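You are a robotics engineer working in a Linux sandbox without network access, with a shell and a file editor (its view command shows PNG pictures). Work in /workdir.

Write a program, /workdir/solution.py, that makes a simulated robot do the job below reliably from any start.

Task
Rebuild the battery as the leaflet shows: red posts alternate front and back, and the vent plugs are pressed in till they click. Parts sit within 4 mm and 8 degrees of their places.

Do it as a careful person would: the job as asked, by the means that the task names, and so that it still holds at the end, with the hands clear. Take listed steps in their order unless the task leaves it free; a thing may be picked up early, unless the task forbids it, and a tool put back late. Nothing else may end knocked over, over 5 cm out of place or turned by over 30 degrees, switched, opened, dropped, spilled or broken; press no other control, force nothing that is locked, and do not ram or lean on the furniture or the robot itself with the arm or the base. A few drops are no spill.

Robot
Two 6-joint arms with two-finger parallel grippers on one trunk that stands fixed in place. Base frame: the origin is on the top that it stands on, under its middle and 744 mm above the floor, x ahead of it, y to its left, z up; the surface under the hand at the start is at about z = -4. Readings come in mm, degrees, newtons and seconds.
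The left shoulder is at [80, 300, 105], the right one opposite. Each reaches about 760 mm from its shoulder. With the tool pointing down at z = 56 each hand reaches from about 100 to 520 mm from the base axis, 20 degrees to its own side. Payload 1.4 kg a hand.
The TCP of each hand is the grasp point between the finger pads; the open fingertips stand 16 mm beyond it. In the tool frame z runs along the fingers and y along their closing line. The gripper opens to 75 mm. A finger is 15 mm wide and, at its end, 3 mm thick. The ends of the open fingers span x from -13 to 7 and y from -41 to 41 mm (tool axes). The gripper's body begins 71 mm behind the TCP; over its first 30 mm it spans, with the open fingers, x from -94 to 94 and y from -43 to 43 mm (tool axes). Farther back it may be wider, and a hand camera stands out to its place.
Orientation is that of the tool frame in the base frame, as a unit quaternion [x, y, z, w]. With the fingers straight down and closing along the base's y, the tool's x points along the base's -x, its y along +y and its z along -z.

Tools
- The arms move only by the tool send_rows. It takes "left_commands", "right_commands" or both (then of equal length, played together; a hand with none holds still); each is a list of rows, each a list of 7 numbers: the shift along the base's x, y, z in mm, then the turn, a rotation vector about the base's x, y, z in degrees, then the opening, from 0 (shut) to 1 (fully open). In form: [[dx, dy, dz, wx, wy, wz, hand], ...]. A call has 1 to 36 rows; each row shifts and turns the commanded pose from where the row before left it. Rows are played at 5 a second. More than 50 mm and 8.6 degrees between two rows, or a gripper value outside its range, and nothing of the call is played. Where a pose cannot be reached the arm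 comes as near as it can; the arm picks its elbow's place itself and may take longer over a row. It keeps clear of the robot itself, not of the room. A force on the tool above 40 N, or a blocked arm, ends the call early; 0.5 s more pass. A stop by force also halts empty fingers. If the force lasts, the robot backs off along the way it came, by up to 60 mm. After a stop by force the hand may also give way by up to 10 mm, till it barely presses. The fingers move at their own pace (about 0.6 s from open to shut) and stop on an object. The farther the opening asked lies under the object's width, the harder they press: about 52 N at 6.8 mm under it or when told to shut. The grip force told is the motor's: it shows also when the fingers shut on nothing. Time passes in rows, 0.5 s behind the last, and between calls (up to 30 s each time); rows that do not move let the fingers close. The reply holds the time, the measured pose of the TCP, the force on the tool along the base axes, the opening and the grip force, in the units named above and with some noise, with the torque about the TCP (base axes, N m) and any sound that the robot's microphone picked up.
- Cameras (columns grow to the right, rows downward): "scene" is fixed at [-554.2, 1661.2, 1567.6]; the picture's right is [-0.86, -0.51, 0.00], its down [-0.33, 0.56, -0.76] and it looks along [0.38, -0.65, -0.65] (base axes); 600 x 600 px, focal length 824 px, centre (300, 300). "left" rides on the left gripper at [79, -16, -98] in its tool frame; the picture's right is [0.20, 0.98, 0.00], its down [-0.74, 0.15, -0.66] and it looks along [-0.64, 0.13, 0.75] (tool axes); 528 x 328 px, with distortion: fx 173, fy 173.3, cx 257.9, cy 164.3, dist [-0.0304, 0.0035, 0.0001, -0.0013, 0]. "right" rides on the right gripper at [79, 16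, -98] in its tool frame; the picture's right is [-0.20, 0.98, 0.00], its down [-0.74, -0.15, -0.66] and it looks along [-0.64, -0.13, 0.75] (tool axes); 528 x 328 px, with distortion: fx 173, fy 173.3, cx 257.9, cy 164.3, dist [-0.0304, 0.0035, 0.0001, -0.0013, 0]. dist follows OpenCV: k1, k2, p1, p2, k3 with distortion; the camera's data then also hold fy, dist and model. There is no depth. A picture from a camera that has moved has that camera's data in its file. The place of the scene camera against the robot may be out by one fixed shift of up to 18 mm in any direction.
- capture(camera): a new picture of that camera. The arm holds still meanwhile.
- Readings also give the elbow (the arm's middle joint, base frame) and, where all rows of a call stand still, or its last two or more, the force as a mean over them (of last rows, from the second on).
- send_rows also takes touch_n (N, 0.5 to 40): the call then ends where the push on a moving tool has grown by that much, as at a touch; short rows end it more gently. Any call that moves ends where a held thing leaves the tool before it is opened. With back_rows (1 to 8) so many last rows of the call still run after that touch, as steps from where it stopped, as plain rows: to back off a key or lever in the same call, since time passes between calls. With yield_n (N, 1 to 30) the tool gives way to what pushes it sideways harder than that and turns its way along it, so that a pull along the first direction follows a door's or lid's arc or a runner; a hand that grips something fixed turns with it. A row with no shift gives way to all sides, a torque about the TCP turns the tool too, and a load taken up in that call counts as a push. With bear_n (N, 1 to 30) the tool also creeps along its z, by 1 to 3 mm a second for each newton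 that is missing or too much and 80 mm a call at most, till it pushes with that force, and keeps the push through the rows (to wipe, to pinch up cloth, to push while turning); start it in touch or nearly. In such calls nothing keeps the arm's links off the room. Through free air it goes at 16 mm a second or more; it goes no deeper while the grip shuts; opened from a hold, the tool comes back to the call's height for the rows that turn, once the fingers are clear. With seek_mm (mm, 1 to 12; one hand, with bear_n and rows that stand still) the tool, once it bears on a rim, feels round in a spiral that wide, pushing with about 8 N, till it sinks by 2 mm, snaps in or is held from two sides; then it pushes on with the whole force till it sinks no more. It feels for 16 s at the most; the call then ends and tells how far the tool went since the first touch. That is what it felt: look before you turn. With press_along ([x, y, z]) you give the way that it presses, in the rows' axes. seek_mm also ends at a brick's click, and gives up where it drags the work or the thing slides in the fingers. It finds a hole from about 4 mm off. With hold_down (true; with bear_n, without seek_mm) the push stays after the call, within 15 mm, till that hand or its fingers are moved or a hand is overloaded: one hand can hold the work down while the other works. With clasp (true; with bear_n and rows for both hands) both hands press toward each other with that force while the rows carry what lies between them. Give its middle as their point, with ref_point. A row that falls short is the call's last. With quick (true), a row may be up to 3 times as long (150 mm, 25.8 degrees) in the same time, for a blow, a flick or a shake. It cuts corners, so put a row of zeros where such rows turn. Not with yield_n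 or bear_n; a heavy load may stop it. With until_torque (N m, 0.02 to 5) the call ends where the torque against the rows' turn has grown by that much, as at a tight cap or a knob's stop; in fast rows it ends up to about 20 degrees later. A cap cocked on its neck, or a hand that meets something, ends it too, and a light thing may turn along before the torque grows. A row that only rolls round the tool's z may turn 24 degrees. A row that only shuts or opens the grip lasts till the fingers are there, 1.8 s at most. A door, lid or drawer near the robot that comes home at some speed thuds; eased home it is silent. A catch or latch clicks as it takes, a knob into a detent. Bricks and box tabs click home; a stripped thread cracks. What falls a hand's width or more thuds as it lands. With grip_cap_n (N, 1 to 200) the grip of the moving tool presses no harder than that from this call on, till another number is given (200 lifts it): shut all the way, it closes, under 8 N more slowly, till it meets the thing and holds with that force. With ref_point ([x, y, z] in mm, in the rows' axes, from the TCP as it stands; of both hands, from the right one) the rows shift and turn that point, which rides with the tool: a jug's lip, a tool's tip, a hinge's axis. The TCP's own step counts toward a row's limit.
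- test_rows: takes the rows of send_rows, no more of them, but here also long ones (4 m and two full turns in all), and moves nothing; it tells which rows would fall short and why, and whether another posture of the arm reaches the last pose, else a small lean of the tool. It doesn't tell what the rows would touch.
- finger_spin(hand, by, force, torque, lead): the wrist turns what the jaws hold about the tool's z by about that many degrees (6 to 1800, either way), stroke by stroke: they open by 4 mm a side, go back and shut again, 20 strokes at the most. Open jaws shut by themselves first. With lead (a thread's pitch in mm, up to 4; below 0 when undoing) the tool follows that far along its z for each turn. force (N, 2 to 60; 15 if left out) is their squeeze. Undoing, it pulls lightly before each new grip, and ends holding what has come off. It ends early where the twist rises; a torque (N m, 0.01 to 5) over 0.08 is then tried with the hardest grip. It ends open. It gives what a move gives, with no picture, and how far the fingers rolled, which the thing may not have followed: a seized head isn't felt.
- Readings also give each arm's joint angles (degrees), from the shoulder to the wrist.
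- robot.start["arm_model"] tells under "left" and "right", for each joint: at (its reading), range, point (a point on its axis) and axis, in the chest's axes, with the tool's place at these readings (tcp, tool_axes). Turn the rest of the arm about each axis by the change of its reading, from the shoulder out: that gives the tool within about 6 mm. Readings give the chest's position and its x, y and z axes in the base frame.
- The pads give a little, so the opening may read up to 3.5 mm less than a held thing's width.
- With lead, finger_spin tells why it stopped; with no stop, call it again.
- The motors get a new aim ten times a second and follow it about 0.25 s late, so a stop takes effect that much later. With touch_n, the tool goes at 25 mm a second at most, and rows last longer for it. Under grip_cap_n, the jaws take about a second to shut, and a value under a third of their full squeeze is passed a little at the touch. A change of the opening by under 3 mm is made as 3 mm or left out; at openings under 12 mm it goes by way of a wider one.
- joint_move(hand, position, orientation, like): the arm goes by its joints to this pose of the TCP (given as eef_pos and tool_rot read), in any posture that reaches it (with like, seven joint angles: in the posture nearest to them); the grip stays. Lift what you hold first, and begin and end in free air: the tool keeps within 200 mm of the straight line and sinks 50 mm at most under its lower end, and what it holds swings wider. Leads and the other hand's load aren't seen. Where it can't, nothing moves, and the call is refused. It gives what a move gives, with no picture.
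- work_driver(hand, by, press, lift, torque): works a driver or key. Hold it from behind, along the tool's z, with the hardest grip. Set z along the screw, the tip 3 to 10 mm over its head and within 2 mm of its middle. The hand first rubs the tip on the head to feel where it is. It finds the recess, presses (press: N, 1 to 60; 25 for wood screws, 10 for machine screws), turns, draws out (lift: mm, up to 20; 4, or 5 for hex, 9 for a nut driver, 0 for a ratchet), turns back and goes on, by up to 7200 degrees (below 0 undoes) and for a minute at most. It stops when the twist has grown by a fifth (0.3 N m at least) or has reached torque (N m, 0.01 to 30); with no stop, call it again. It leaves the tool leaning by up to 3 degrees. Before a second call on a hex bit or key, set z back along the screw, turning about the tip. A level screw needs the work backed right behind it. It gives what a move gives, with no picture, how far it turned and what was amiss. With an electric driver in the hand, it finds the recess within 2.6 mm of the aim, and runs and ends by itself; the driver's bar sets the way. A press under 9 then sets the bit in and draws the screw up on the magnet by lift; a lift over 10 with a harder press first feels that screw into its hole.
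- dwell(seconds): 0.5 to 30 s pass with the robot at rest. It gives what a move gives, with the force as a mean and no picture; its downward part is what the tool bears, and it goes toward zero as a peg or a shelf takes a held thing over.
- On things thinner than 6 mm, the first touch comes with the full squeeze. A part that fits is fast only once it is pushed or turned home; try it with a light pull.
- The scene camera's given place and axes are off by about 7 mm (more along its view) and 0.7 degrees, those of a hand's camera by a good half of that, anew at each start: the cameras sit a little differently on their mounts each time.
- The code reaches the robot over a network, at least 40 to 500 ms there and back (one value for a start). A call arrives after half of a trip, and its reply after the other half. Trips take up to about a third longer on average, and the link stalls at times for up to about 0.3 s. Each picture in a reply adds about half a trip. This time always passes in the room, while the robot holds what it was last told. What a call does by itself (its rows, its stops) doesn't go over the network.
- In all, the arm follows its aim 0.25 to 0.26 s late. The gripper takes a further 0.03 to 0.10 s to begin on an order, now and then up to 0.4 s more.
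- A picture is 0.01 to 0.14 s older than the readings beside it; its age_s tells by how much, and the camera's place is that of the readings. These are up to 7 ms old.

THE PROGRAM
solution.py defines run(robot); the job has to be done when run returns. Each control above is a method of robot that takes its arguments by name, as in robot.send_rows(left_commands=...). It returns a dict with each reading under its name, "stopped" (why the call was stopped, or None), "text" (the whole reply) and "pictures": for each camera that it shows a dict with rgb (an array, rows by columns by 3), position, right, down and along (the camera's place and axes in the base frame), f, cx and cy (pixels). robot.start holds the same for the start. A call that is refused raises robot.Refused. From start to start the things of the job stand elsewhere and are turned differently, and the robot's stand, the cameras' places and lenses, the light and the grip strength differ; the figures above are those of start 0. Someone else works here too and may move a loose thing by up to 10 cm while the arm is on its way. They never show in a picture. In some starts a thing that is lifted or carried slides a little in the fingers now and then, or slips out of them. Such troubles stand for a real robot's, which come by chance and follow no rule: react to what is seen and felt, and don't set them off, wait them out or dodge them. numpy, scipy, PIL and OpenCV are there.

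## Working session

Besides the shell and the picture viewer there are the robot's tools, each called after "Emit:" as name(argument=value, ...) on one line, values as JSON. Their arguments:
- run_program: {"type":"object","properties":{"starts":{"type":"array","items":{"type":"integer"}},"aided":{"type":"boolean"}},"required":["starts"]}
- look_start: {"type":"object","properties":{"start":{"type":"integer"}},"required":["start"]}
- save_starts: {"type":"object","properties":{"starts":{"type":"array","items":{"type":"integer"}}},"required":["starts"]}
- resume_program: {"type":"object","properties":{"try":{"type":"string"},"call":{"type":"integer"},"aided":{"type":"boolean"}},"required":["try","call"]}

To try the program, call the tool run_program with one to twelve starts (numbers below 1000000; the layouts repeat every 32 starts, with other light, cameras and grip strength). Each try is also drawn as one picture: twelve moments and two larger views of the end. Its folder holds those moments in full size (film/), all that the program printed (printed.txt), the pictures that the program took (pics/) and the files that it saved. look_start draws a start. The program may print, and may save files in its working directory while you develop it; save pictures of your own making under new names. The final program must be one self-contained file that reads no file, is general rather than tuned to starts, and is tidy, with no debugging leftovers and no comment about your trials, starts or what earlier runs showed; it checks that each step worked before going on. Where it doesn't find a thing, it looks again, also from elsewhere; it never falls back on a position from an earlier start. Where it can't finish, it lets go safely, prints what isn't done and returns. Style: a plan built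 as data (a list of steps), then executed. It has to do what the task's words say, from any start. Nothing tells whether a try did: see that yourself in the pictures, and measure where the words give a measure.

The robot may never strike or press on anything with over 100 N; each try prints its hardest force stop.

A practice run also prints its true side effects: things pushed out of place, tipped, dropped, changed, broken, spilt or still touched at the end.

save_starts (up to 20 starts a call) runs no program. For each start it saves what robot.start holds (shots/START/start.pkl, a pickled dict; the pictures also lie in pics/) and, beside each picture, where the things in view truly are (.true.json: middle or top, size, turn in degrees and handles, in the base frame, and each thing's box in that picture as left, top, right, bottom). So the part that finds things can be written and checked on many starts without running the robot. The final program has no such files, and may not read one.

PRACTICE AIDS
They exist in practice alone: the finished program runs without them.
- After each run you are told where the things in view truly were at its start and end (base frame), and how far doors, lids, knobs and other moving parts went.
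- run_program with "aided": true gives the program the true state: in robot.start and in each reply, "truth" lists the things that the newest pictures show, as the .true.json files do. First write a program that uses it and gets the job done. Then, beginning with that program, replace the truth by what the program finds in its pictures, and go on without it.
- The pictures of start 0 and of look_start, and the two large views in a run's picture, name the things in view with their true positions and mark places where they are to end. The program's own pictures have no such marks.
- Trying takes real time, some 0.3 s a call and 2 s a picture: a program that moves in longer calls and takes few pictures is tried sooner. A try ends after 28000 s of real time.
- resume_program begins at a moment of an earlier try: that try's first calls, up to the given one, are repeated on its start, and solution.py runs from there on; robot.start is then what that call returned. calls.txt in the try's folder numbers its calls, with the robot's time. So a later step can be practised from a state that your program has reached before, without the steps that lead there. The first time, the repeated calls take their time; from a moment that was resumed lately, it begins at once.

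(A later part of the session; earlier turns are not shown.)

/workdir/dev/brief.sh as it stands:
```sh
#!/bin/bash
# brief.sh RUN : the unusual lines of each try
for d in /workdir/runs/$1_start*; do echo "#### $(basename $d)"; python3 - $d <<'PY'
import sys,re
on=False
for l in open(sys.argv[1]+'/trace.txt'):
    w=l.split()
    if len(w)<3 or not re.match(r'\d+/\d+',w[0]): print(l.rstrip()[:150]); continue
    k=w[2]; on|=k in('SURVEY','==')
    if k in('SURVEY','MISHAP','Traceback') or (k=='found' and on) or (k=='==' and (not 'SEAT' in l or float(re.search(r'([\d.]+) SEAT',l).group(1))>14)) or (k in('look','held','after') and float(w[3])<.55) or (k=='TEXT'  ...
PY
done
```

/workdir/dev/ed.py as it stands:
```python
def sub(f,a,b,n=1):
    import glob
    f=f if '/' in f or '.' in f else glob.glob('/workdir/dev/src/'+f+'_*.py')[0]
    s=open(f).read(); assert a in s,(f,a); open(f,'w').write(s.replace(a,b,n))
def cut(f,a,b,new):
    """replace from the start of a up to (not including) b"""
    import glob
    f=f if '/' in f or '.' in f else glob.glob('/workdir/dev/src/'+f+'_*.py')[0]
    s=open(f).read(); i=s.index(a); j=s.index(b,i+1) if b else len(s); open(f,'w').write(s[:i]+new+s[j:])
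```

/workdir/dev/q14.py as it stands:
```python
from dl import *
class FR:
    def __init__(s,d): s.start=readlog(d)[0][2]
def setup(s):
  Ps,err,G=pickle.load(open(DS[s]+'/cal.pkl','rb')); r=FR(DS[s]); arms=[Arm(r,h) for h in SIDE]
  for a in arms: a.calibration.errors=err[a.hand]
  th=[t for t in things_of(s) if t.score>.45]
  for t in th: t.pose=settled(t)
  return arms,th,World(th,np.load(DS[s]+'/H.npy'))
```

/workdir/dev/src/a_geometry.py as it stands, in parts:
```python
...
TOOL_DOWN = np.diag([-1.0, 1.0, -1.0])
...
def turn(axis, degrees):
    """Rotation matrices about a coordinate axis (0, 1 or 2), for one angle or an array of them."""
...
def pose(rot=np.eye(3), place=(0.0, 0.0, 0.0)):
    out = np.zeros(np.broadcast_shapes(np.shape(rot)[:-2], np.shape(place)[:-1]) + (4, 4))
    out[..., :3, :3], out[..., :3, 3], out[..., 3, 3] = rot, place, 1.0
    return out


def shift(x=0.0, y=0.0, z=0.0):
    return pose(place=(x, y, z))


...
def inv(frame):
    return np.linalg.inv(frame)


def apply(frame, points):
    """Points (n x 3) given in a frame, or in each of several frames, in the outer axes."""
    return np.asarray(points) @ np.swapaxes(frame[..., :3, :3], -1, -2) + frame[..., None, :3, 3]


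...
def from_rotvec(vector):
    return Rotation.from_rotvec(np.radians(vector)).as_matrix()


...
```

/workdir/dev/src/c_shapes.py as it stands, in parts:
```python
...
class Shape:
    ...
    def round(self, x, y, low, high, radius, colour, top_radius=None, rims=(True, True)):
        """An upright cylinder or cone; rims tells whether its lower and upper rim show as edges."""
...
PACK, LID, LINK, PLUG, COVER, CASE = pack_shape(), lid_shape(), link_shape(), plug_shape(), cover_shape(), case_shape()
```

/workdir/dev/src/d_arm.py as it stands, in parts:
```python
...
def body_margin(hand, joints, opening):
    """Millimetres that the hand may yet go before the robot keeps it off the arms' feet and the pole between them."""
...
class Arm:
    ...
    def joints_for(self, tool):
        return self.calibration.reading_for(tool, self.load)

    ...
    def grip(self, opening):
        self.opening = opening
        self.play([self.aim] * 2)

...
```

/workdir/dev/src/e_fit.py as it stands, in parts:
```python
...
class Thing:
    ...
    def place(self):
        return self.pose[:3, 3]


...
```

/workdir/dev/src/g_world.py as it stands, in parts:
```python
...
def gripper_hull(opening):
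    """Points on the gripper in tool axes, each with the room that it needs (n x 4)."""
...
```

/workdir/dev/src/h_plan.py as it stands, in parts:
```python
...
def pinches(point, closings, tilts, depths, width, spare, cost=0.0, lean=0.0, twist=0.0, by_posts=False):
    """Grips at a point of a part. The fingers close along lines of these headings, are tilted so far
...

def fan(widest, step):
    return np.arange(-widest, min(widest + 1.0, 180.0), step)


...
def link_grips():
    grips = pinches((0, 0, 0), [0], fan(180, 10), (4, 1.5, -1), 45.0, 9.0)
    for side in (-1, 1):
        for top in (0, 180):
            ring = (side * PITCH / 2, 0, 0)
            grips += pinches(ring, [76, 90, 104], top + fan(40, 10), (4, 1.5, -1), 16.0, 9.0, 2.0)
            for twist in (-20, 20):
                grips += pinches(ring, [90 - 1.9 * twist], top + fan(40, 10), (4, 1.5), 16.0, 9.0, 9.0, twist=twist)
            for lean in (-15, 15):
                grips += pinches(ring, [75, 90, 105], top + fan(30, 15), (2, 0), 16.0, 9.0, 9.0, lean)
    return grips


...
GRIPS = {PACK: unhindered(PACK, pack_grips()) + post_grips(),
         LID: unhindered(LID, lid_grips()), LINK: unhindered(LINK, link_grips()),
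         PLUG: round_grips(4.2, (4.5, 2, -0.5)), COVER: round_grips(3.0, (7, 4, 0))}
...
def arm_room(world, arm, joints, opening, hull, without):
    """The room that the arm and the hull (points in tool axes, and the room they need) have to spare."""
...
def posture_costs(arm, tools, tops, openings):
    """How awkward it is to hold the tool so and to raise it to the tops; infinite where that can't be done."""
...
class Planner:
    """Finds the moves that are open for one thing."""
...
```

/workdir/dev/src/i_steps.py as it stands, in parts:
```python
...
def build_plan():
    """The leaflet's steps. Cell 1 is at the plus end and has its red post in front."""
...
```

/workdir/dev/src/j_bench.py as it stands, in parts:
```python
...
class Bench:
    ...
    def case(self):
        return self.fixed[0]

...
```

View /workdir/view/a.png

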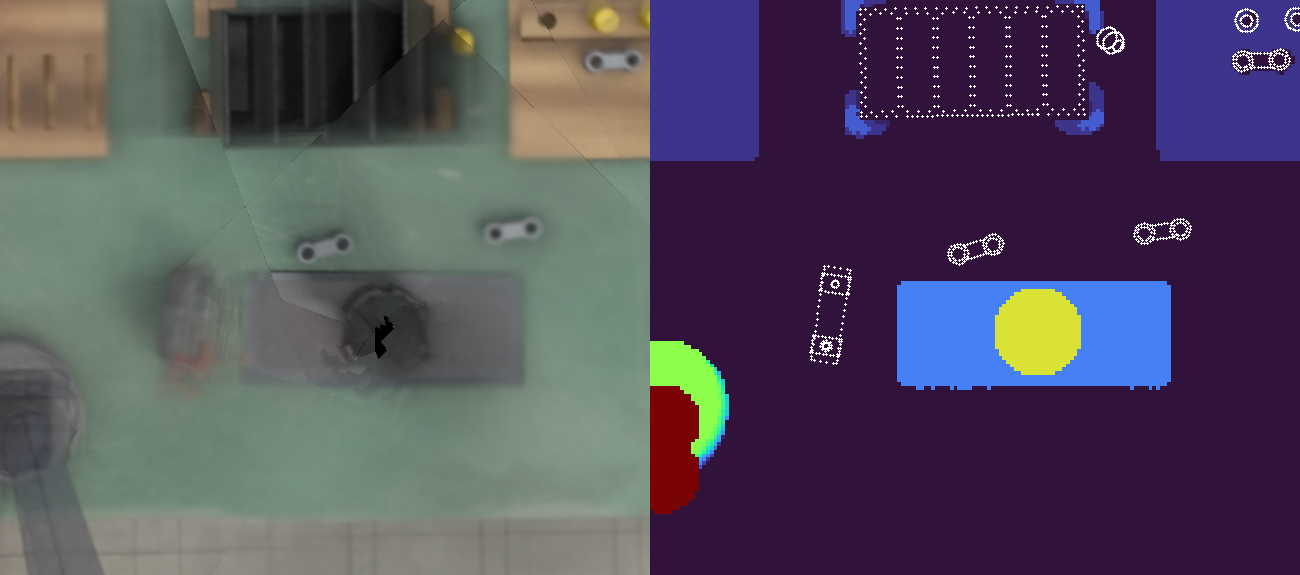

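```bash
cd /workdir/dev; cat > e1.py <<'E'
from ed import *
sub('h','''                grips += pinches(ring, [75, 90, 105], top + fan(30, 15), (2, 0), 16.0, 9.0, 9.0, lean)
    return grips
''','''                grips += pinches(ring, [75, 90, 105], top + fan(30, 15), (2, 0), 16.0, 9.0, 9.0, lean)
    return grips + [off_centre(grip, aside) for grip in grips for aside in (-24, -12, 12, 24) if grip.width < 20.0 and grip.cost < 10.0]
''')
sub('h','def fan(widest','''def off_centre(grip, aside):
    """The grip with the hand so far to one side and opened wider: one finger sweeps the part to the middle."""
    return replace(grip, tool=grip.tool @ shift(y=aside), opening=grip.opening + 2 * abs(aside), cost=grip.cost + 9.0 + abs(aside) / 4)


def fan(widest''')
E
python3 e1.py; cat > q45.py <<'E'
from q14 import *
for s in map(int,sys.argv[1:]):
  arms,th,W=setup(s); case=th[0]; plan=build_plan()
  for t,st in zip([t for t in th if t.shape is PACK]+[t for t in th if t.shape is LID],plan): t.pose=case.pose@st.seat
  for t in th:
    if t.shape is LINK and t.place[0]<170:
      t0=time.time(); P=Planner(W,arms,t); print(s,t.place.round(),'%.1fs'%(time.time()-t0),len(GRIPS[LINK]))
      for arm,grips,costs in P.starts:
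        for k in np.argsort(costs)[:4 if costs.min()>15 else 1]:
          g=grips[k]; T=t.pose@g.tool; j=arm.joints_for(T[None])
          print('  ',arm.hand,'c%.0f gc%.0f open%d'%(costs[k],g.cost,g.opening),'z',T[:3,2],'x',T[:3,0],'body %.0f'%body_margin(arm.hand,j,g.opening)[0],'room %.1f'%arm_room(W,arm,j,g.opening,gripper_hull(g.opening),[t])[0],j[0].round())
E
python3 q45.py 7 16 18 19 22
```

```text
7 [ 125. -251.    5.] 0.0s 1232
   left c55 gc10 open25 z [-0.17 -0.31 -0.93] x [-0.32  0.92 -0.25] body -5 room -6.8 [-77.  64.  32.  70. -15.   9.]
7 [ 140. -400.    6.] 0.1s 1232
   right c4 gc2 open54 z [ 0.17  0.02 -0.98] x [-0.98 -0.13 -0.17] body 18 room 4.6 [-50. -32. 151.  54.   8.  57.]
16 [ 137. -349.    6.] 0.0s 1232
   right c13 gc10 open25 z [-0.12  0.23 -0.97] x [-0.89 -0.46 -0.  ] body 36 room 3.6 [-24. -13. 144.  62.   9.  50.]
16 [167. -32.   6.] 0.2s 1232
   left c3 gc2 open25 z [-0.  0. -1.] x [-0.12  0.99  0.  ] body 63 room 5.0 [-74.  33.  86.  61.   2.  -8.]
   right c3 gc2 open25 z [-0.  0. -1.] x [ 0.12 -0.99 -0.  ] body 50 room 5.0 [ 73.  19. 108.  53.   0.  22.]
18 [ 69. 171.   6.] 0.1s 1232
   left c15 gc10 open25 z [-0.16  0.2  -0.97] x [0.79 0.62 0.  ] body 9 room 0.0 [-91.  -7. 137.  61. -11. -47.]
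   left c31 gc10 open25 z [-0.36  0.04 -0.93] x [ 0.72  0.65 -0.25] body 3 room -3.0 [-78. -15. 142.  59. -22. -58.]
   left c32 gc9 open25 z [-0.16  0.2  -0.97] x [0.79 0.62 0.  ] body 8 room -3.6 [-91.  -7. 137.  61. -11. -47.]
   right c29 gc10 open25 z [-0.21  0.16 -0.97] x [-0.6 -0.8 -0. ] body 3 room -2.8 [ 82.  46.  63.  62.  13. -27.]
   right c32 gc9 open25 z [-0.21  0.16 -0.97] x [-0.6 -0.8 -0. ] body 1 room -3.8 [ 82.  46.  64.  61.  13. -27.]
   right c33 gc10 open25 z [-0.16  0.2  -0.97] x [-0.79 -0.62 -0.  ] body 2 room -3.6 [ 82.  41.  73.  55.  11. -42.]
   right c37 gc9 open25 z [-0.16  0.2  -0.97] x [-0.79 -0.62 -0.  ] body -0 room -4.7 [ 82.  41.  73.  54.  11. -42.]
19 [120. 236.   5.] 0.1s 1232
   left c6 gc4 open25 z [-0.17  0.01 -0.98] x [-0.98  0.04  0.17] body 34 room 7.6 [-27. -16. 146.  58.  -5.  24.]
   right c11 gc5 open25 z [-0.43  0.25 -0.87] x [-0.75  0.44  0.5 ] body 20 room 0.0 [  70.   58.   53.   61.   27. -103.]
19 [163.   5.   5.] 0.1s 1232
   left c1 gc0 open54 z [ 0. -0. -1.] x [-1.   -0.02 -0.  ] body 49 room 2.4 [-64.  17. 111.  51.  -1.  66.]
   right c1 gc0 open54 z [ 0. -0. -1.] x [-1.   -0.02 -0.  ] body 47 room 2.4 [ 66.  19. 107.  51.  -2. -65.]
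22 [  68. -549.    5.] 0.1s 1232
   right c1 gc0 open54 z [ 0. -0. -1.] x [-0.28  0.96 -0.  ] body 88 room 1.9 [-84.  10. 119.  52.  -1.  10.]
22 [  52. -171.    5.] 0.1s 1232
   left c10 gc4 open25 z [-0.32 -0.13 -0.94] x [-0.87 -0.36  0.34] body 11 room -0.4 [-74.  43.  76.  62. -21.  97.]
   right c44 gc5 open25 z [-0.32 -0.13 -0.94] x [-0.87 -0.36  0.34] body -5 room -6.8 [ 57.  -1. 138.  62.  12. -31.]
   right c45 gc10 open25 z [-0.14 -0.33 -0.93] x [-0.91 -0.33  0.25] body -3 room -6.0 [ 68.   4. 133.  66.   1. -46.]
   right c48 gc10 open25 z [ 0.1  -0.24 -0.97] x [-0.91 -0.4  -0.  ] body -4 room -6.5 [ 78.  -7. 138.  63.  -8. -55.]
   right c48 gc9 open25 z [ 0.1  -0.24 -0.97] x [-0.91 -0.4  -0.  ] body -5 room -6.9 [ 78.  -7. 138.  63.  -8. -55.]
22 [ 149. -173.    6.] 0.1s 1232
   left c4 gc4 open25 z [-0.04 -0.17 -0.98] x [ 0.24  0.95 -0.17] body 22 room 6.7 [-76.  49.  57.  68.  -6. -27.]
   right c5 gc4 open25 z [-0.04 -0.17 -0.98] x [-0.24 -0.95  0.17] body 52 room 9.8 [ 59.   4. 129.  59.  -2.  17.]
22 [147. -84.   6.] 0.2s 1232
   left c1 gc0 open54 z [ 0. -0. -1.] x [-0.32  0.95 -0.  ] body 47 room 3.0 [-74.  41.  73.  69.  -1.   2.]
   right c1 gc0 open54 z [ 0. -0. -1.] x [ 0.32 -0.95  0.  ] body 31 room 3.0 [ 72.   5. 124.  51.   1.  37.]
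```

```bash
cd /workdir/dev; cat > q46.py <<'E'
from q14 import *
arms,th,W=setup(7); case=th[0]; plan=build_plan()
for t,st in zip([t for t in th if t.shape is PACK]+[t for t in th if t.shape is LID],plan): t.pose=case.pose@st.seat
t=[t for t in th if t.shape is LINK and t.place[0]<130][0]; print(t.pose[:3].round(2))
rng=np.random.default_rng(0); N=40000
for arm in arms:
 for op in (2,25,54):
  R=from_rotvec(np.c_[rng.uniform(-50,50,(N,2)),np.zeros(N)])@turn(2,rng.uniform(0,360,N))@TOOL_DOWN
  loc=np.c_[rng.uniform(-30,30,N),rng.uniform(-12,12,N)*(op==2),np.full(N,-1.)]
  if op==25: loc[:,0]=rng.choice([-14.5,0,14.5],N)
  if op==54: loc[:,0]=0
  T=pose(R,apply(t.pose,loc))@shift(z=-14)
  c=posture_costs(arm,T,T,op); ok=np.flatnonzero(np.isfinite(c)); 
  if not len(ok): print(arm.hand,op,'none'); continue
  j=arm.joints_for(T[ok]); b=body_margin(arm.hand,j,op); ok,j,b=ok[b>-3],j[b>-3],b[b>-3]
  if not len(ok): print(arm.hand,op,'none body'); continue
  r=np.concatenate([arm_room(W,arm,j[k:k+200],op,gripper_hull(op),[t]) for k in range(0,len(j),200)])
  print(arm.hand,op,len(ok),(r>0).sum())
  for k in np.argsort(-r)[:6]:
    i=ok[k]; L=inv(t.pose)@T[i]; print('   room %.1f body %.0f'%(r[k],b[k]),loc[i,:2].round(),'z',T[i,:3,2],'x',T[i,:3,0],'closing %d lean %d'%(np.degrees(np.arctan2(L[1,1],L[0,1]))%180,np.degrees(np.arcsin(L[2,1]))),j[k].round())
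E
python3 q46.py
```

```text
[[   0.26    0.97    0.    125.43]
 [  -0.97    0.26    0.   -250.55]
 [   0.     -0.      1.      4.83]]
left 2 3770 87
   room 5.7 body 22 [-28.   2.] z [ 0.1  -0.34 -0.94] x [-0.96 -0.28  0.  ] closing 1 lean -20 [-78.  39.  80.  42.  -0.  96.]
   room 4.5 body 23 [-7. -2.] z [ 0.04 -0.5  -0.86] x [-1.   -0.09  0.01] closing 170 lean -30 [-76.  38.  85.  28.  -6.  86.]
   room 4.3 body 18 [-15.  -5.] z [ 0.1  -0.38 -0.92] x [-0.99 -0.07 -0.08] closing 167 lean -22 [-79.  42.  75.  42.   0.  84.]
   room 4.2 body 22 [-28.   3.] z [ 0.22 -0.46 -0.86] x [-0.92 -0.4  -0.02] closing 7 lean -30 [-80.  31.  96.  24.   7. 104.]
   room 3.7 body 16 [-27.   3.] z [ 0.1  -0.17 -0.98] x [-0.99  0.05 -0.11] closing 160 lean -9 [-79.  53.  50.  67.   2.  77.]
   room 3.7 body 30 [-24.  10.] z [ 0.09 -0.43 -0.9 ] x [-1.   -0.03 -0.08] closing 164 lean -25 [-76.  37.  84.  34.  -2.  80.]
left 25 3618 0
   room -1.8 body 18 [-14.   0.] z [ 0.02 -0.21 -0.98] x [-0.99  0.14 -0.05] closing 156 lean -12 [-77.  57.  44.  68.  -3.  72.]
   room -1.9 body 16 [-14.  -0.] z [ 0.12 -0.16 -0.98] x [-0.99  0.04 -0.13] closing 161 lean -8 [-80.  59.  39.  73.   4.  79.]
   room -1.9 body 22 [-14.   0.] z [-0.03 -0.2  -0.98] x [-0.99  0.11  0.  ] closing 158 lean -11 [-77.  60.  40.  71.  -6.  73.]
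   room -2.8 body 7 [-14.   0.] z [ 0.   -0.23 -0.97] x [-0.91  0.4  -0.09] closing 140 lean -11 [-78.  61.  36.  71.  -4.  56.]
   room -2.8 body 20 [-14.   0.] z [-0.03 -0.23 -0.97] x [-0.99  0.16 -0.01] closing 155 lean -13 [-77.  57.  44.  67.  -6.  70.]
   room -3.5 body 14 [-14.   0.] z [ 0.11 -0.21 -0.97] x [-0.99  0.08 -0.13] closing 158 lean -11 [-79.  55.  48.  65.   3.  76.]
left 54 3596 0
   room -7.5 body 6 [0. 0.] z [-0.46 -0.42 -0.78] x [ 0.61  0.49 -0.62] closing 25 lean 1 [-75.  53.  55.  53. -35. -56.]
   room -8.1 body 8 [0. 0.] z [-0.56 -0.42 -0.72] x [ 0.56  0.45 -0.7 ] closing 22 lean 0 [-73.  55.  53.  55. -43. -59.]
   room -8.8 body 16 [0. 0.] z [-0.46 -0.32 -0.83] x [-0.74 -0.38  0.56] closing 14 lean -3 [-68.  59.  52.  62. -35. 101.]
   room -8.8 body 15 [0. 0.] z [-0.51 -0.25 -0.82] x [-0.69 -0.45  0.56] closing 15 lean 3 [-68.  67.  36.  75. -36. 103.]
   room -9.0 body 7 [0. 0.] z [-0.55 -0.45 -0.7 ] x [ 0.54  0.45 -0.71] closing 24 lean 0 [-73.  53.  58.  50. -43. -57.]
   room -9.3 body 8 [0. 0.] z [-0.45 -0.37 -0.81] x [ 0.68  0.45 -0.58] closing 20 lean 2 [-76.  56.  47.  61. -33. -62.]
right 2 3194 21
   room 3.3 body 16 [-19.  11.] z [ 0.13 -0.44 -0.89] x [-0.99 -0.09 -0.1 ] closing 167 lean -26 [ 61.  -8. 143.  64. -18. -60.]
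   room 2.6 body 14 [-15.   5.] z [ 0.13 -0.47 -0.87] x [-0.96 -0.28  0.01] closing 1 lean -29 [ 64.  -5. 142.  64. -18. -51.]
   room 2.4 body 14 [-27.  10.] z [ 0.23 -0.53 -0.82] x [-0.95 -0.32 -0.06] closing 0 lean -34 [ 72.   1. 139.  66. -22. -59.]
   room 2.0 body 13 [-26.   6.] z [ 0.21 -0.41 -0.89] x [-0.94 -0.33 -0.07] closing 1 lean -27 [ 69.  -9. 143.  63. -19. -54.]
   room 1.8 body 13 [-15.  10.] z [ 0.23 -0.59 -0.77] x [-0.9  -0.43  0.06] closing 13 lean -39 [ 72.   6. 138.  66. -23. -52.]
   room 1.6 body 17 [-13.  12.] z [ 0.21 -0.57 -0.79] x [-0.97 -0.25 -0.08] closing 175 lean -37 [ 68.   1. 140.  66. -23. -61.]
right 25 3963 0
   room -3.7 body 15 [-14.  -0.] z [-0.01 -0.25 -0.97] x [-0.99 -0.1   0.04] closing 170 lean -14 [ 48. -19. 147.  61.  -8. -42.]
   room -5.0 body 7 [-14.   0.] z [ 0.01 -0.26 -0.96] x [-0.95 -0.3   0.07] closing 3 lean -14 [ 52. -17. 147.  60.  -9. -35.]
   room -5.7 body 19 [-14.  -0.] z [-0.1  -0.26 -0.96] x [-0.99 -0.03  0.11] closing 168 lean -14 [ 43. -15. 146.  61.  -6. -41.]
   room -5.9 body 4 [-14.   0.] z [-0.02 -0.28 -0.96] x [-0.9  -0.41  0.14] closing 11 lean -14 [ 53. -14. 146.  60.  -8. -29.]
   room -6.1 body 7 [-14.  -0.] z [-0.04 -0.26 -0.96] x [-0.92 -0.36  0.14] closing 8 lean -13 [ 51. -14. 146.  60.  -7. -29.]
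   room -6.3 body 14 [-14.   0.] z [ 0.02 -0.3  -0.95] x [-0.99 -0.12  0.02] closing 171 lean -17 [ 52. -17. 147.  62. -10. -46.]
right 54 2108 0
   room -7.6 body 22 [0. 0.] z [-0.54  0.03 -0.84] x [-0.83  0.14  0.54] closing 157 lean -3 [ 11.   7. 140.  63.   8. -17.]
   room -8.3 body 26 [0. 0.] z [-0.5  -0.05 -0.86] x [-0.86  0.05  0.5 ] closing 163 lean -4 [ 16.   5. 141.  63.   6. -17.]
   room -8.7 body 13 [0. 0.] z [-0.54  0.2  -0.82] x [-0.74  0.35  0.57] closing 141 lean -2 [ -1.   6. 143.  63.  11. -20.]
   room -9.0 body 18 [ 0. -0.] z [-0.5   0.07 -0.86] x [-0.82  0.27  0.5 ] closing 149 lean -4 [  7.   3. 143.  63.   8. -22.]
   room -9.7 body 25 [0. 0.] z [-0.47 -0.05 -0.88] x [-0.88  0.09  0.46] closing 161 lean -5 [ 16.   2. 142.  63.   5. -19.]
   room -10.0 body 18 [ 0. -0.] z [-0.52  0.07 -0.85] x [-0.81  0.26  0.52] closing 150 lean -4 [  7.   5. 142.  63.   8. -21.]
```

```bash
cd /workdir/dev; cp old/src10/h_plan.py src/h_plan.py; cat src/*.py harness.py x6.py > ../solution.py; python3 -c "
import time; t=time.time(); exec(open('../solution.py').read()); print(time.time()-t)"; python3 q7.py 5 7 12
```

```text
1.5057165622711182
== 5 . . . . pa(0)l23:20>19/2+(0)pa(0)l23:10>10/5 pa(90)l59:29>29/10+(90)pa(90)l59:40>50/13+(0)pa(0)l23:19>20/6[5s] . . . . . . . . . . . pl(90)l17:45>45/12 co(89)r17:29>60/18
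== 7 . . . . . pa(80)l59:39>29/12+(90)pa(90)r59:40>50/13+(0)pa(0)r23:10>9/4[5s] . . . . . li(0)l16:21>14/55+(0)li(0)r45:0>0/3 . . . . . pl(146)r17:17>35/13+(90)pl(90)r17:29>59/17 .
== 12 . . . . pa(0)l23:9>10/2+(0)pa(0)l23:19>20/6 pa(0)l59:29>29/8+(0)pa(0)l23:19>20/6 . . . . . . . . . . pl(180)r17:29>35/5+(90)pl(90)r17:22>67/19[7s] pl(180)r17:45>19/11+(90)pl(90)r17:44>45/13[5s] .
```

Emit:
run_program(starts=[5,12,17,19,20,22], aided=true)

```text
start 5: the program ran to its end; ended at 1305 s after 617 calls; force stops 1, the hardest at 76 N; side effects: none; picture: runs/026_start5/film.png
truly, at the start (base frame, mm): lead plate pack middle [477.0, 402.0, 47.0], turned -21.0 degrees; lead plate pack middle [307.0, 228.0, 47.0], turned 107.0 degrees; lead plate pack middle [395.0, 178.0, 47.0], turned 110.0 degrees; lead plate pack middle [426.0, 290.0, 4.0], turned 9.0 degrees; lead plate pack middle [100.0, 47.0, 47.0], turned -78.0 degrees; lead plate pack middle [228.0, 336.0, 55.0], turned -175.0 degrees; battery lid middle [456.0, -170.0, 18.0], turned -79.0 degrees; lead link middle [183.0, -79.0, -2.0], turned 134.0 degrees; lead link middle [386.0, 87.0, -2.0], turned 110.0 degrees; lead link middle [192.0, -242.0, -2.0], turned -105.0 degrees; lead link middle [354.0, -332.0, 2.0], turned 102.0 degrees; lead link middle [260.0, -47.0, -2.0], turned -162.0 degrees; plus terminal cover middle [304.0, -353.0, 1.0], turned -179.0 degrees; vent plug middle [299.0, -80.0, 7.0], turned -82.0 degrees; vent plug middle [352.0, -129.0, 11.0], turned 101.0 degrees; vent plug middle [360.0, -169.0, 11.0], turned 101.0 degrees
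truly, at the end (base frame, mm): lead plate pack middle [276.0, 95.0, 53.0], turned -79.0 degrees; lead plate pack middle [270.0, 123.0, 53.0], turned 101.0 degrees; lead plate pack middle [281.0, 67.0, 53.0], turned 101.0 degrees; lead plate pack middle [292.0, 10.0, 53.0], turned 101.0 degrees; lead plate pack middle [287.0, 38.0, 53.0], turned -79.0 degrees; lead plate pack middle [265.0, 152.0, 53.0], turned -79.0 degrees; battery lid middle [279.0, 82.0, 90.0], turned -79.0 degrees; lead link middle [248.0, 104.0, 98.0], turned 101.0 degrees; lead link middle [292.0, 143.0, 98.0], turned 102.0 degrees; lead link middle [259.0, 47.0, 98.0], turned -80.0 degrees; lead link middle [303.0, 85.0, 98.0], turned 103.0 degrees; lead link middle [314.0, 28.0, 98.0], turned 102.0 degrees; plus terminal cover middle [241.0, 148.0, 103.0], turned -145.0 degrees; vent plug middle [292.0, 11.0, 104.0], turned 61.0 degrees; vent plug middle [265.0, 153.0, 104.0], turned 112.0 degrees; vent plug middle [270.0, 125.0, 104.0], turned 66.0 degrees
plate pack of cell 6: stopped in row 2 (left hand): the force on the tool passed its limit at 76 N (the readings are from after the stop)
vent plug of cell 6: the arm fell short
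left 0 cpu 156 MB 365

start 12: the program ran to its end; ended at 1494 s after 801 calls; force stops 0; side effects: none; picture: runs/026_start12/film.png
truly, at the start (base frame, mm): lead plate pack middle [183.0, 211.0, 54.0], turned 98.0 degrees; lead plate pack middle [532.0, 383.0, 54.0], turned -179.0 degrees; lead plate pack middle [449.0, 208.0, 54.0], turned -27.0 degrees; lead plate pack middle [190.0, 311.0, 54.0], turned -75.0 degrees; lead plate pack middle [436.0, 86.0, 54.0], turned -161.0 degrees; battery lid middle [423.0, -178.0, 25.0], turned -94.0 degrees; lead link middle [131.0, 35.0, 5.0], turned 154.0 degrees; lead link middle [226.0, -217.0, 11.0], turned 177.0 degrees; lead link middle [436.0, 11.0, 5.0], turned 142.0 degrees; lead link middle [200.0, 83.0, 5.0], turned -89.0 degrees; lead link middle [110.0, -64.0, 5.0], turned 50.0 degrees; plus terminal cover middle [263.0, -74.0, 16.0], turned 136.0 degrees; vent plug middle [333.0, -6.0, 10.0], turned 5.0 degrees; vent plug middle [333.0, -112.0, 18.0], turned 86.0 degrees; vent plug middle [330.0, -152.0, 18.0], turned 86.0 degrees; vent plug middle [328.0, -192.0, 18.0], turned 86.0 degrees
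truly, at the end (base frame, mm): lead plate pack middle [321.0, 152.0, 60.0], turned 86.0 degrees; lead plate pack middle [314.0, 65.0, 60.0], turned -93.0 degrees; lead plate pack middle [322.0, 182.0, 60.0], turned -94.0 degrees; lead plate pack middle [316.0, 94.0, 60.0], turned 86.0 degrees; lead plate pack middle [314.0, 37.0, 60.0], turned 86.0 degrees; lead plate pack middle [318.0, 123.0, 60.0], turned -94.0 degrees; battery lid middle [317.0, 108.0, 97.0], turned -94.0 degrees; lead link middle [339.0, 49.0, 105.0], turned -93.0 degrees; lead link middle [290.0, 81.0, 105.0], turned -94.0 degrees; lead link middle [295.0, 138.0, 105.0], turned 85.0 degrees; lead link middle [346.0, 165.0, 105.0], turned 87.0 degrees; lead link middle [342.0, 106.0, 105.0], turned -94.0 degrees; plus terminal cover middle [297.0, 183.0, 110.0], turned 178.0 degrees; vent plug middle [312.0, 36.0, 111.0], turned 77.0 degrees; vent plug middle [322.0, 181.0, 111.0], turned 128.0 degrees; vent plug middle [320.0, 152.0, 111.0], turned -8.0 degrees
plate pack of cell 5: stopped in row 5 (left hand): the held thing left the tool
link of cells 3 and 4: stopped in row 5 (left hand): the held thing left the tool
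vent plug of cell 5: the fingers don't get round it
left 0 cpu 200 MB 373

start 17: the program ran to its end; ended at 1437 s after 828 calls; force stops 0; side effects: none; picture: runs/026_start17/film.png
truly, at the start (base frame, mm): lead plate pack middle [145.0, 756.0, 51.0], turned -56.0 degrees; lead plate pack middle [159.0, 531.0, 51.0], turned -68.0 degrees; lead plate pack middle [561.0, 757.0, 51.0], turned -29.0 degrees; lead plate pack middle [446.0, 482.0, 51.0], turned 150.0 degrees; lead plate pack middle [415.0, 702.0, 59.0], turned -93.0 degrees; lead plate pack middle [359.0, 649.0, 59.0], turned -103.0 degrees; battery lid middle [406.0, 330.0, 15.0], turned -91.0 degrees; lead link middle [420.0, 298.0, 6.0], turned 116.0 degrees; lead link middle [150.0, 473.0, 1.0], turned 160.0 degrees; lead link middle [451.0, 69.0, 7.0], turned -48.0 degrees; lead link middle [494.0, 157.0, 1.0], turned -119.0 degrees; plus terminal cover middle [171.0, 114.0, 7.0], turned 25.0 degrees; vent plug middle [331.0, 310.0, 6.0], turned -103.0 degrees; vent plug middle [320.0, 222.0, 14.0], turned 87.0 degrees; vent plug middle [318.0, 182.0, 14.0], turned 87.0 degrees; vent plug middle [316.0, 142.0, 14.0], turned 87.0 degrees
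truly, at the end (base frame, mm): lead plate pack middle [302.0, 429.0, 57.0], turned 87.0 degrees; lead plate pack middle [304.0, 459.0, 57.0], turned -93.0 degrees; lead plate pack middle [299.0, 401.0, 57.0], turned -93.0 degrees; lead plate pack middle [305.0, 488.0, 57.0], turned 87.0 degrees; lead plate pack middle [298.0, 372.0, 57.0], turned 87.0 degrees; lead plate pack middle [307.0, 516.0, 57.0], turned -93.0 degrees; battery lid middle [302.0, 443.0, 94.0], turned -93.0 degrees; lead link middle [324.0, 385.0, 101.0], turned 88.0 degrees; lead link middle [331.0, 500.0, 101.0], turned 87.0 degrees; lead link middle [327.0, 442.0, 101.0], turned 87.0 degrees; lead link middle [279.0, 473.0, 101.0], turned -93.0 degrees; lead link middle [275.0, 416.0, 101.0], turned -93.0 degrees; plus terminal cover middle [281.0, 517.0, 107.0], turned -90.0 degrees; vent plug middle [306.0, 516.0, 107.0], turned 143.0 degrees; vent plug middle [304.0, 487.0, 107.0], turned -7.0 degrees; vent plug middle [303.0, 458.0, 107.0], turned 174.0 degrees
link of cells 2 and 3: the fingers don't get round it
link of cells 2 and 3: the fingers don't get round it
left 0 cpu 187 MB 388

start 19: the program ran to its end; ended at 1334 s after 715 calls; force stops 0; side effects: none; picture: runs/026_start19/film.png
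truly, at the start (base frame, mm): lead plate pack middle [457.0, 748.0, 18.0], turned -104.0 degrees; lead plate pack middle [252.0, 529.0, 49.0], turned 94.0 degrees; lead plate pack middle [677.0, 624.0, 49.0], turned 108.0 degrees; lead plate pack middle [485.0, 465.0, 49.0], turned -123.0 degrees; lead plate pack middle [568.0, 493.0, 57.0], turned 163.0 degrees; lead plate pack middle [530.0, 309.0, 49.0], turned 166.0 degrees; battery lid middle [450.0, 124.0, 19.0], turned 84.0 degrees; lead link middle [234.0, 343.0, 0.0], turned -95.0 degrees; lead link middle [164.0, 4.0, 0.0], turned -89.0 degrees; lead link middle [120.0, 235.0, 0.0], turned -16.0 degrees; lead link middle [194.0, 238.0, 0.0], turned -127.0 degrees; plus terminal cover middle [285.0, 364.0, 6.0], turned 167.0 degrees; vent plug middle [361.0, 159.0, 13.0], turned 76.0 degrees; vent plug middle [352.0, 121.0, 13.0], turned 76.0 degrees; vent plug middle [342.0, 82.0, 13.0], turned 76.0 degrees; vent plug middle [332.0, 43.0, 13.0], turned 76.0 degrees
truly, at the end (base frame, mm): lead plate pack middle [359.0, 271.0, 55.0], turned 76.0 degrees; lead plate pack middle [387.0, 382.0, 55.0], turned 76.0 degrees; lead plate pack middle [364.0, 298.0, 55.0], turned -104.0 degrees; lead plate pack middle [395.0, 410.0, 55.0], turned -104.0 degrees; lead plate pack middle [373.0, 328.0, 55.0], turned 76.0 degrees; lead plate pack middle [381.0, 355.0, 55.0], turned -104.0 degrees; battery lid middle [377.0, 341.0, 92.0], turned 76.0 degrees; lead link middle [415.0, 390.0, 100.0], turned 75.0 degrees; lead link middle [401.0, 335.0, 100.0], turned 76.0 degrees; lead link middle [386.0, 278.0, 100.0], turned -104.0 degrees; lead link middle [344.0, 319.0, 100.0], turned -105.0 degrees; lead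 link middle [360.0, 374.0, 100.0], turned 75.0 degrees; plus terminal cover middle [371.0, 416.0, 106.0], turned -162.0 degrees; vent plug middle [395.0, 411.0, 106.0], turned 84.0 degrees; vent plug middle [387.0, 383.0, 106.0], turned 62.0 degrees; vent plug middle [380.0, 355.0, 106.0], turned 152.0 degrees
plate pack of cell 6: the fingers don't get round it
link of cells 5 and 6: stopped in row 5 (left hand): the held thing left the tool
left 0 cpu 172 MB 362

start 20: the program ran to its end; ended at 997 s after 558 calls; force stops 0; side effects: none; picture: runs/026_start20/film.png
truly, at the start (base frame, mm): lead plate pack middle [182.0, 519.0, 46.0], turned -145.0 degrees; lead plate pack middle [482.0, 284.0, 46.0], turned 113.0 degrees; lead plate pack middle [203.0, 426.0, 46.0], turned -50.0 degrees; lead plate pack middle [624.0, 562.0, 46.0], turned 127.0 degrees; lead plate pack middle [616.0, 473.0, 46.0], turned 46.0 degrees; lead plate pack middle [430.0, 516.0, 54.0], turned 9.0 degrees; battery lid middle [413.0, -45.0, 17.0], turned -100.0 degrees; lead link middle [198.0, 237.0, -3.0], turned 17.0 degrees; lead link middle [145.0, 261.0, -3.0], turned -81.0 degrees; lead link middle [73.0, 101.0, -3.0], turned -39.0 degrees; lead link middle [298.0, -173.0, -1.0], turned -14.0 degrees; lead link middle [156.0, 137.0, -3.0], turned -54.0 degrees; plus terminal cover middle [292.0, 90.0, 8.0], turned -111.0 degrees; vent plug middle [353.0, 96.0, 8.0], turned 130.0 degrees; vent plug middle [330.0, 30.0, 10.0], turned 80.0 degrees; vent plug middle [324.0, -9.0, 10.0], turned 80.0 degrees
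truly, at the end (base frame, mm): lead plate pack middle [336.0, 236.0, 52.0], turned 81.0 degrees; lead plate pack middle [346.0, 295.0, 52.0], turned 80.0 degrees; lead plate pack middle [350.0, 322.0, 52.0], turned -100.0 degrees; lead plate pack middle [332.0, 208.0, 52.0], turned -99.0 degrees; lead plate pack middle [328.0, 180.0, 52.0], turned 80.0 degrees; lead plate pack middle [341.0, 265.0, 52.0], turned -101.0 degrees; battery lid middle [338.0, 251.0, 89.0], turned -100.0 degrees; lead link middle [372.0, 304.0, 97.0], turned 81.0 degrees; lead link middle [354.0, 190.0, 97.0], turned 80.0 degrees; lead link middle [364.0, 246.0, 97.0], turned 80.0 degrees; lead link middle [309.0, 226.0, 97.0], turned 81.0 degrees; lead link middle [319.0, 284.0, 97.0], turned -98.0 degrees; plus terminal cover middle [325.0, 327.0, 102.0], turned -120.0 degrees; vent plug middle [350.0, 322.0, 103.0], turned 51.0 degrees; vent plug middle [345.0, 294.0, 103.0], turned -19.0 degrees; vent plug middle [341.0, 265.0, 103.0], turned -19.0 degrees
link of cells 5 and 6: the arm fell short
left 0 cpu 144 MB 369

start 22: the program ran to its end; ended at 2940 s after 1501 calls; force stops 0; side effects: rb vent1 is still touched; picture: runs/026_start22/film.png
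truly, at the start (base frame, mm): lead plate pack middle [602.0, 149.0, 52.0], turned 9.0 degrees; lead plate pack middle [354.0, 7.0, 9.0], turned -74.0 degrees; lead plate pack middle [409.0, -203.0, 52.0], turned -50.0 degrees; lead plate pack middle [203.0, 35.0, 52.0], turned -81.0 degrees; lead plate pack middle [428.0, -137.0, 52.0], turned -97.0 degrees; lead plate pack middle [131.0, 142.0, 52.0], turned 137.0 degrees; battery lid middle [429.0, -506.0, 20.0], turned 1.0 degrees; lead link middle [74.0, -551.0, 3.0], turned -164.0 degrees; lead link middle [152.0, -84.0, 3.0], turned -161.0 degrees; lead link middle [155.0, -173.0, 3.0], turned 62.0 degrees; lead link middle [441.0, -339.0, 9.0], turned -101.0 degrees; lead link middle [58.0, -172.0, 3.0], turned -171.0 degrees; plus terminal cover middle [339.0, -338.0, 14.0], turned -2.0 degrees; vent plug middle [298.0, -243.0, 8.0], turned -16.0 degrees; vent plug middle [299.0, -349.0, 16.0], turned 84.0 degrees; vent plug middle [295.0, -389.0, 16.0], turned 84.0 degrees
truly, at the end (base frame, mm): lead plate pack middle [286.0, -170.0, 58.0], turned -95.0 degrees; lead plate pack middle [286.0, -197.0, 58.0], turned 85.0 degrees; lead plate pack middle [291.0, -140.0, 58.0], turned 85.0 degrees; lead plate pack middle [298.0, -53.0, 58.0], turned -95.0 degrees; lead plate pack middle [293.0, -111.0, 58.0], turned -95.0 degrees; lead plate pack middle [295.0, -82.0, 58.0], turned 85.0 degrees; battery lid middle [317.0, -264.0, 116.0], turned 115.0 degrees; lead link middle [173.0, -158.0, 5.0], turned 126.0 degrees; lead link middle [415.0, -97.0, 3.0], turned -111.0 degrees; lead link middle [452.0, -285.0, 3.0], turned -82.0 degrees; lead link middle [177.0, -143.0, 5.0], turned -51.0 degrees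; lead link middle [477.0, -356.0, 5.0], turned 78.0 degrees; plus terminal cover middle [356.0, -366.0, 14.0], turned -7.0 degrees; vent plug middle [348.0, -330.0, 126.0], turned -155.0 degrees; vent plug middle [286.0, -199.0, 134.0], turned 71.0 degrees; vent plug middle [299.0, -226.0, 132.0], turned 120.0 degrees
link of cells 2 and 3: the fingers don't get round it
link of cells 4 and 5: the fingers don't get round it
vent plug of cell 6: the arm fell short
vent plug of cell 6: stopped in row 3 (right hand): the arm was blocked (hand on something outside)
vent plug of cell 6: it is not where it was
vent plug of cell 6: it doesn't go in
vent plug of cell 6: it is not where it was
vent plug of cell 6: it doesn't go in
vent plug of cell 6: it is not where it was
vent plug of cell 6: it doesn't go in
vent plug of cell 6: it is not where it was
vent plug of cell 6: it doesn't go in
vent plug of cell 6: it is not where it was
vent plug of cell 6: it doesn't go in
vent plug of cell 6: it is not where it was
left 2 cpu 242 MB 378
```

```bash
cd /workdir/dev; ./brief.sh 026 > o1.txt; awk '/####.*start22/{f=1} /####.*start5/{f=0} f' o1.txt | head -42 | cut -c1-150; awk '/####.*start5/{f=1} f' o1.txt | cut -c1-150
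```

```text
#### 026_start22
97/64 t74 SURVEY 20 matched 17 rms [0.4 0.5 0.4] cpu 109 low [] 
155/76 t214 == pack 4 right [ 403.3 -201.6 54.9] w23 tilt 0>0 1.01 relay part 0>0 
191/83 t286 == pack 5 left [595.4 149.1 55.3] w9 tilt 44>45 19.21 posts part 0>0 
227/90 t364 == pack 6 right [347.9 8.0 12.6] w71 tilt 0>0 11.16 relay part 89>90 
246/93 t407 == pack 6 left [130.0 80.0 11.4] w59 tilt 40>50 13.21 posts part 90>0 
330/108 t595 MISHAP the fingers don't get round it 
361/122 t641 found link [ 434.2 -337.5 11.8] 0.30 0.82 T[ 0.1 -0.4 0.1] t0/0 
408/129 t754 MISHAP the fingers don't get round it 
439/143 t804 found link [ 434.4 -337.6 11.3] 1.48 0.82 T[-0.2 -0.3 0.5] t0/1 
461/146 t862 == link of cells 5 and 6 left [ 52.1 -170.8 5.6] w16 tilt 29>29 10.19 relay part 0>0 
601/161 t1153 == vent plug of cell 6 right [ 292.1 -242.4 10.8] w17 tilt 30>38 8.54 relay part 179>115 
617/164 t1188 == vent plug of cell 6 right [ 387.9 -230.0 10.1] w17 tilt 29>60 14.72 SEAT part 89>0 
630/166 t1220 held 0.51 [-2.6 -0.6 2.1 -0.8 -2.1 1.3] T[-0.5 0.2 4.7] t24/2 16.60 
645/167 t1248 TEXT right hand out of reach, approached as far as the arm can: row 1 (row 1: the arm would meet the robot's body; short by 19.0 mm and 
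645/167 t1248 MISHAP the arm fell short 
655/168 t1267 == vent plug of cell 6 right [ 390.0 -520.0 8.8] w17 tilt 44>44 14.43 SEAT part 89>0 
659/169 t1277 == vent plug of cell 6 right [ 389.6 -515.5 11.3] w17 tilt 37>52 15.30 SEAT part 90>0 
678/171 t1315 MISHAP stopped in row 3 (right hand): the arm was blocked (hand on something outside) 
681/171 t1322 TEXT heard: thud 
689/172 t1335 == vent plug of cell 6 right [ 390.0 -520.0 8.8] w17 tilt 37>52 15.87 SEAT part 90>0 
693/173 t1341 look 0.02 [-1.0 -2.0 0.8 0.1 -0.0 2.3] T[ 1.3 -1.9 30.2] t6/89 
693/173 t1341 MISHAP it is not where it was 
724/187 t1385 found plug [ 410.3 -408.6 44.0] 0.79 0.83 T[ 0.1 -0.3 0.8] t6/0 
813/200 t1578 MISHAP it doesn't go in 
827/203 t1602 look 0.47 [ 2.2 3.3 0.7 0.4 -0.3 -0.3] T[-0.2 18.8 28.1] t7/0 
827/203 t1602 MISHAP it is not where it was 
857/217 t1644 found plug [ 384.8 -509.4 38.6] 0.27 0.84 T[-0.4 0.5 1.2] t7/0 
947/230 t1839 MISHAP it doesn't go in 
959/232 t1861 look 0.27 [ 6.1 -8.1 1.2 -0.9 -0.4 -0.5] T[-8.7 12.2 26.1] t9/1 
959/232 t1861 MISHAP it is not where it was 
989/246 t1901 found plug [ 408.4 -515.5 36.9] 0.33 0.86 T[-1.0 -0.4 0.9] t9/0 
1077/259 t2091 MISHAP it doesn't go in 
1089/261 t2111 look 0.51 [ 16.9 -4.4 5.4 91.2 -51.2 -89.7] T[-14.6 4.5 13.9] t3/90 
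1091/262 t2116 look 0.44 [ 7.6 1.2 2.4 0.1 0.4 -36.2] T[-22.2 3.4 11.5] t3/89 
1091/262 t2116 MISHAP it is not where it was 
1121/276 t2160 found plug [ 464.7 -491.1 29.4] 0.35 0.85 T[-0.3 -0.8 0.4] t3/0 
1227/289 t2391 MISHAP it doesn't go in 
1237/291 t2413 look 0.50 [ 10.4 -17.6 5.5 10.5 -121.7 -122.4] T[-6.0 11.7 9.9] t0/89 
1237/291 t2413 MISHAP it is not where it was 
1267/305 t2456 found plug [ 475.2 -524.5 24.7] 0.62 0.83 T[-0.8 -1.3 1.1] t0/0 
1371/318 t2684 MISHAP it doesn't go in 
#### 026_start5
97/64 t97 SURVEY 20 matched 16 rms [0.4 0.6 0.5] cpu 100 low [] 
170/80 t285 == pack 5 right [95.6 46.7 55.5] w23 tilt 0>0 0.79 relay part 0>0 
207/87 t372 == pack 6 left [422.7 289.6 11.7] w59 tilt 29>29 9.59 posts part 90>90 
218/90 t402 held 0.45 [ -4.3 -2.5 29.7 0.2 -16.8 -4.0] T[ -3.2 34.2 -21.7] t2/74 58.20 
222/90 t411 MISHAP stopped in row 2 (left hand): the force on the tool passed its limit at 76 N (the readings are from after the stop) 
255/104 t467 found pack [429.9 279.5 55.7] 0.71 0.72 T[ 0.4 1.0 -0.8] t0/0 
255/104 t467 == pack 6 left [429.9 279.5 55.7] w23 tilt 0>0 0.79 relay part 0>0 
539/143 t1119 TEXT left hand out of reach, approached as far as the arm can: row 5 (row 5: joint 6 at its end (1 is at the shoulder); short by 7.0 mm 
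539/143 t1119 TEXT heard: pop 
539/143 t1119 MISHAP the arm fell short 
549/144 t1141 == vent plug of cell 6 left [430.0 160.0 8.8] w17 tilt 44>45 15.56 SEAT part 89>0 
570/146 t1188 == plus terminal cover right [ 298.5 -352.0 9.0] w17 tilt 45>45 18.20 SEAT part 90>0 
575/147 t1204 == plus terminal cover right [ 299.1 -349.5 7.5] w17 tilt 0>0 2.58 relay part 89>90 
590/150 t1238 == plus terminal cover right [149.0 -80.0 8.4] w17 tilt 29>60 16.39 SEAT part 89>0 
```

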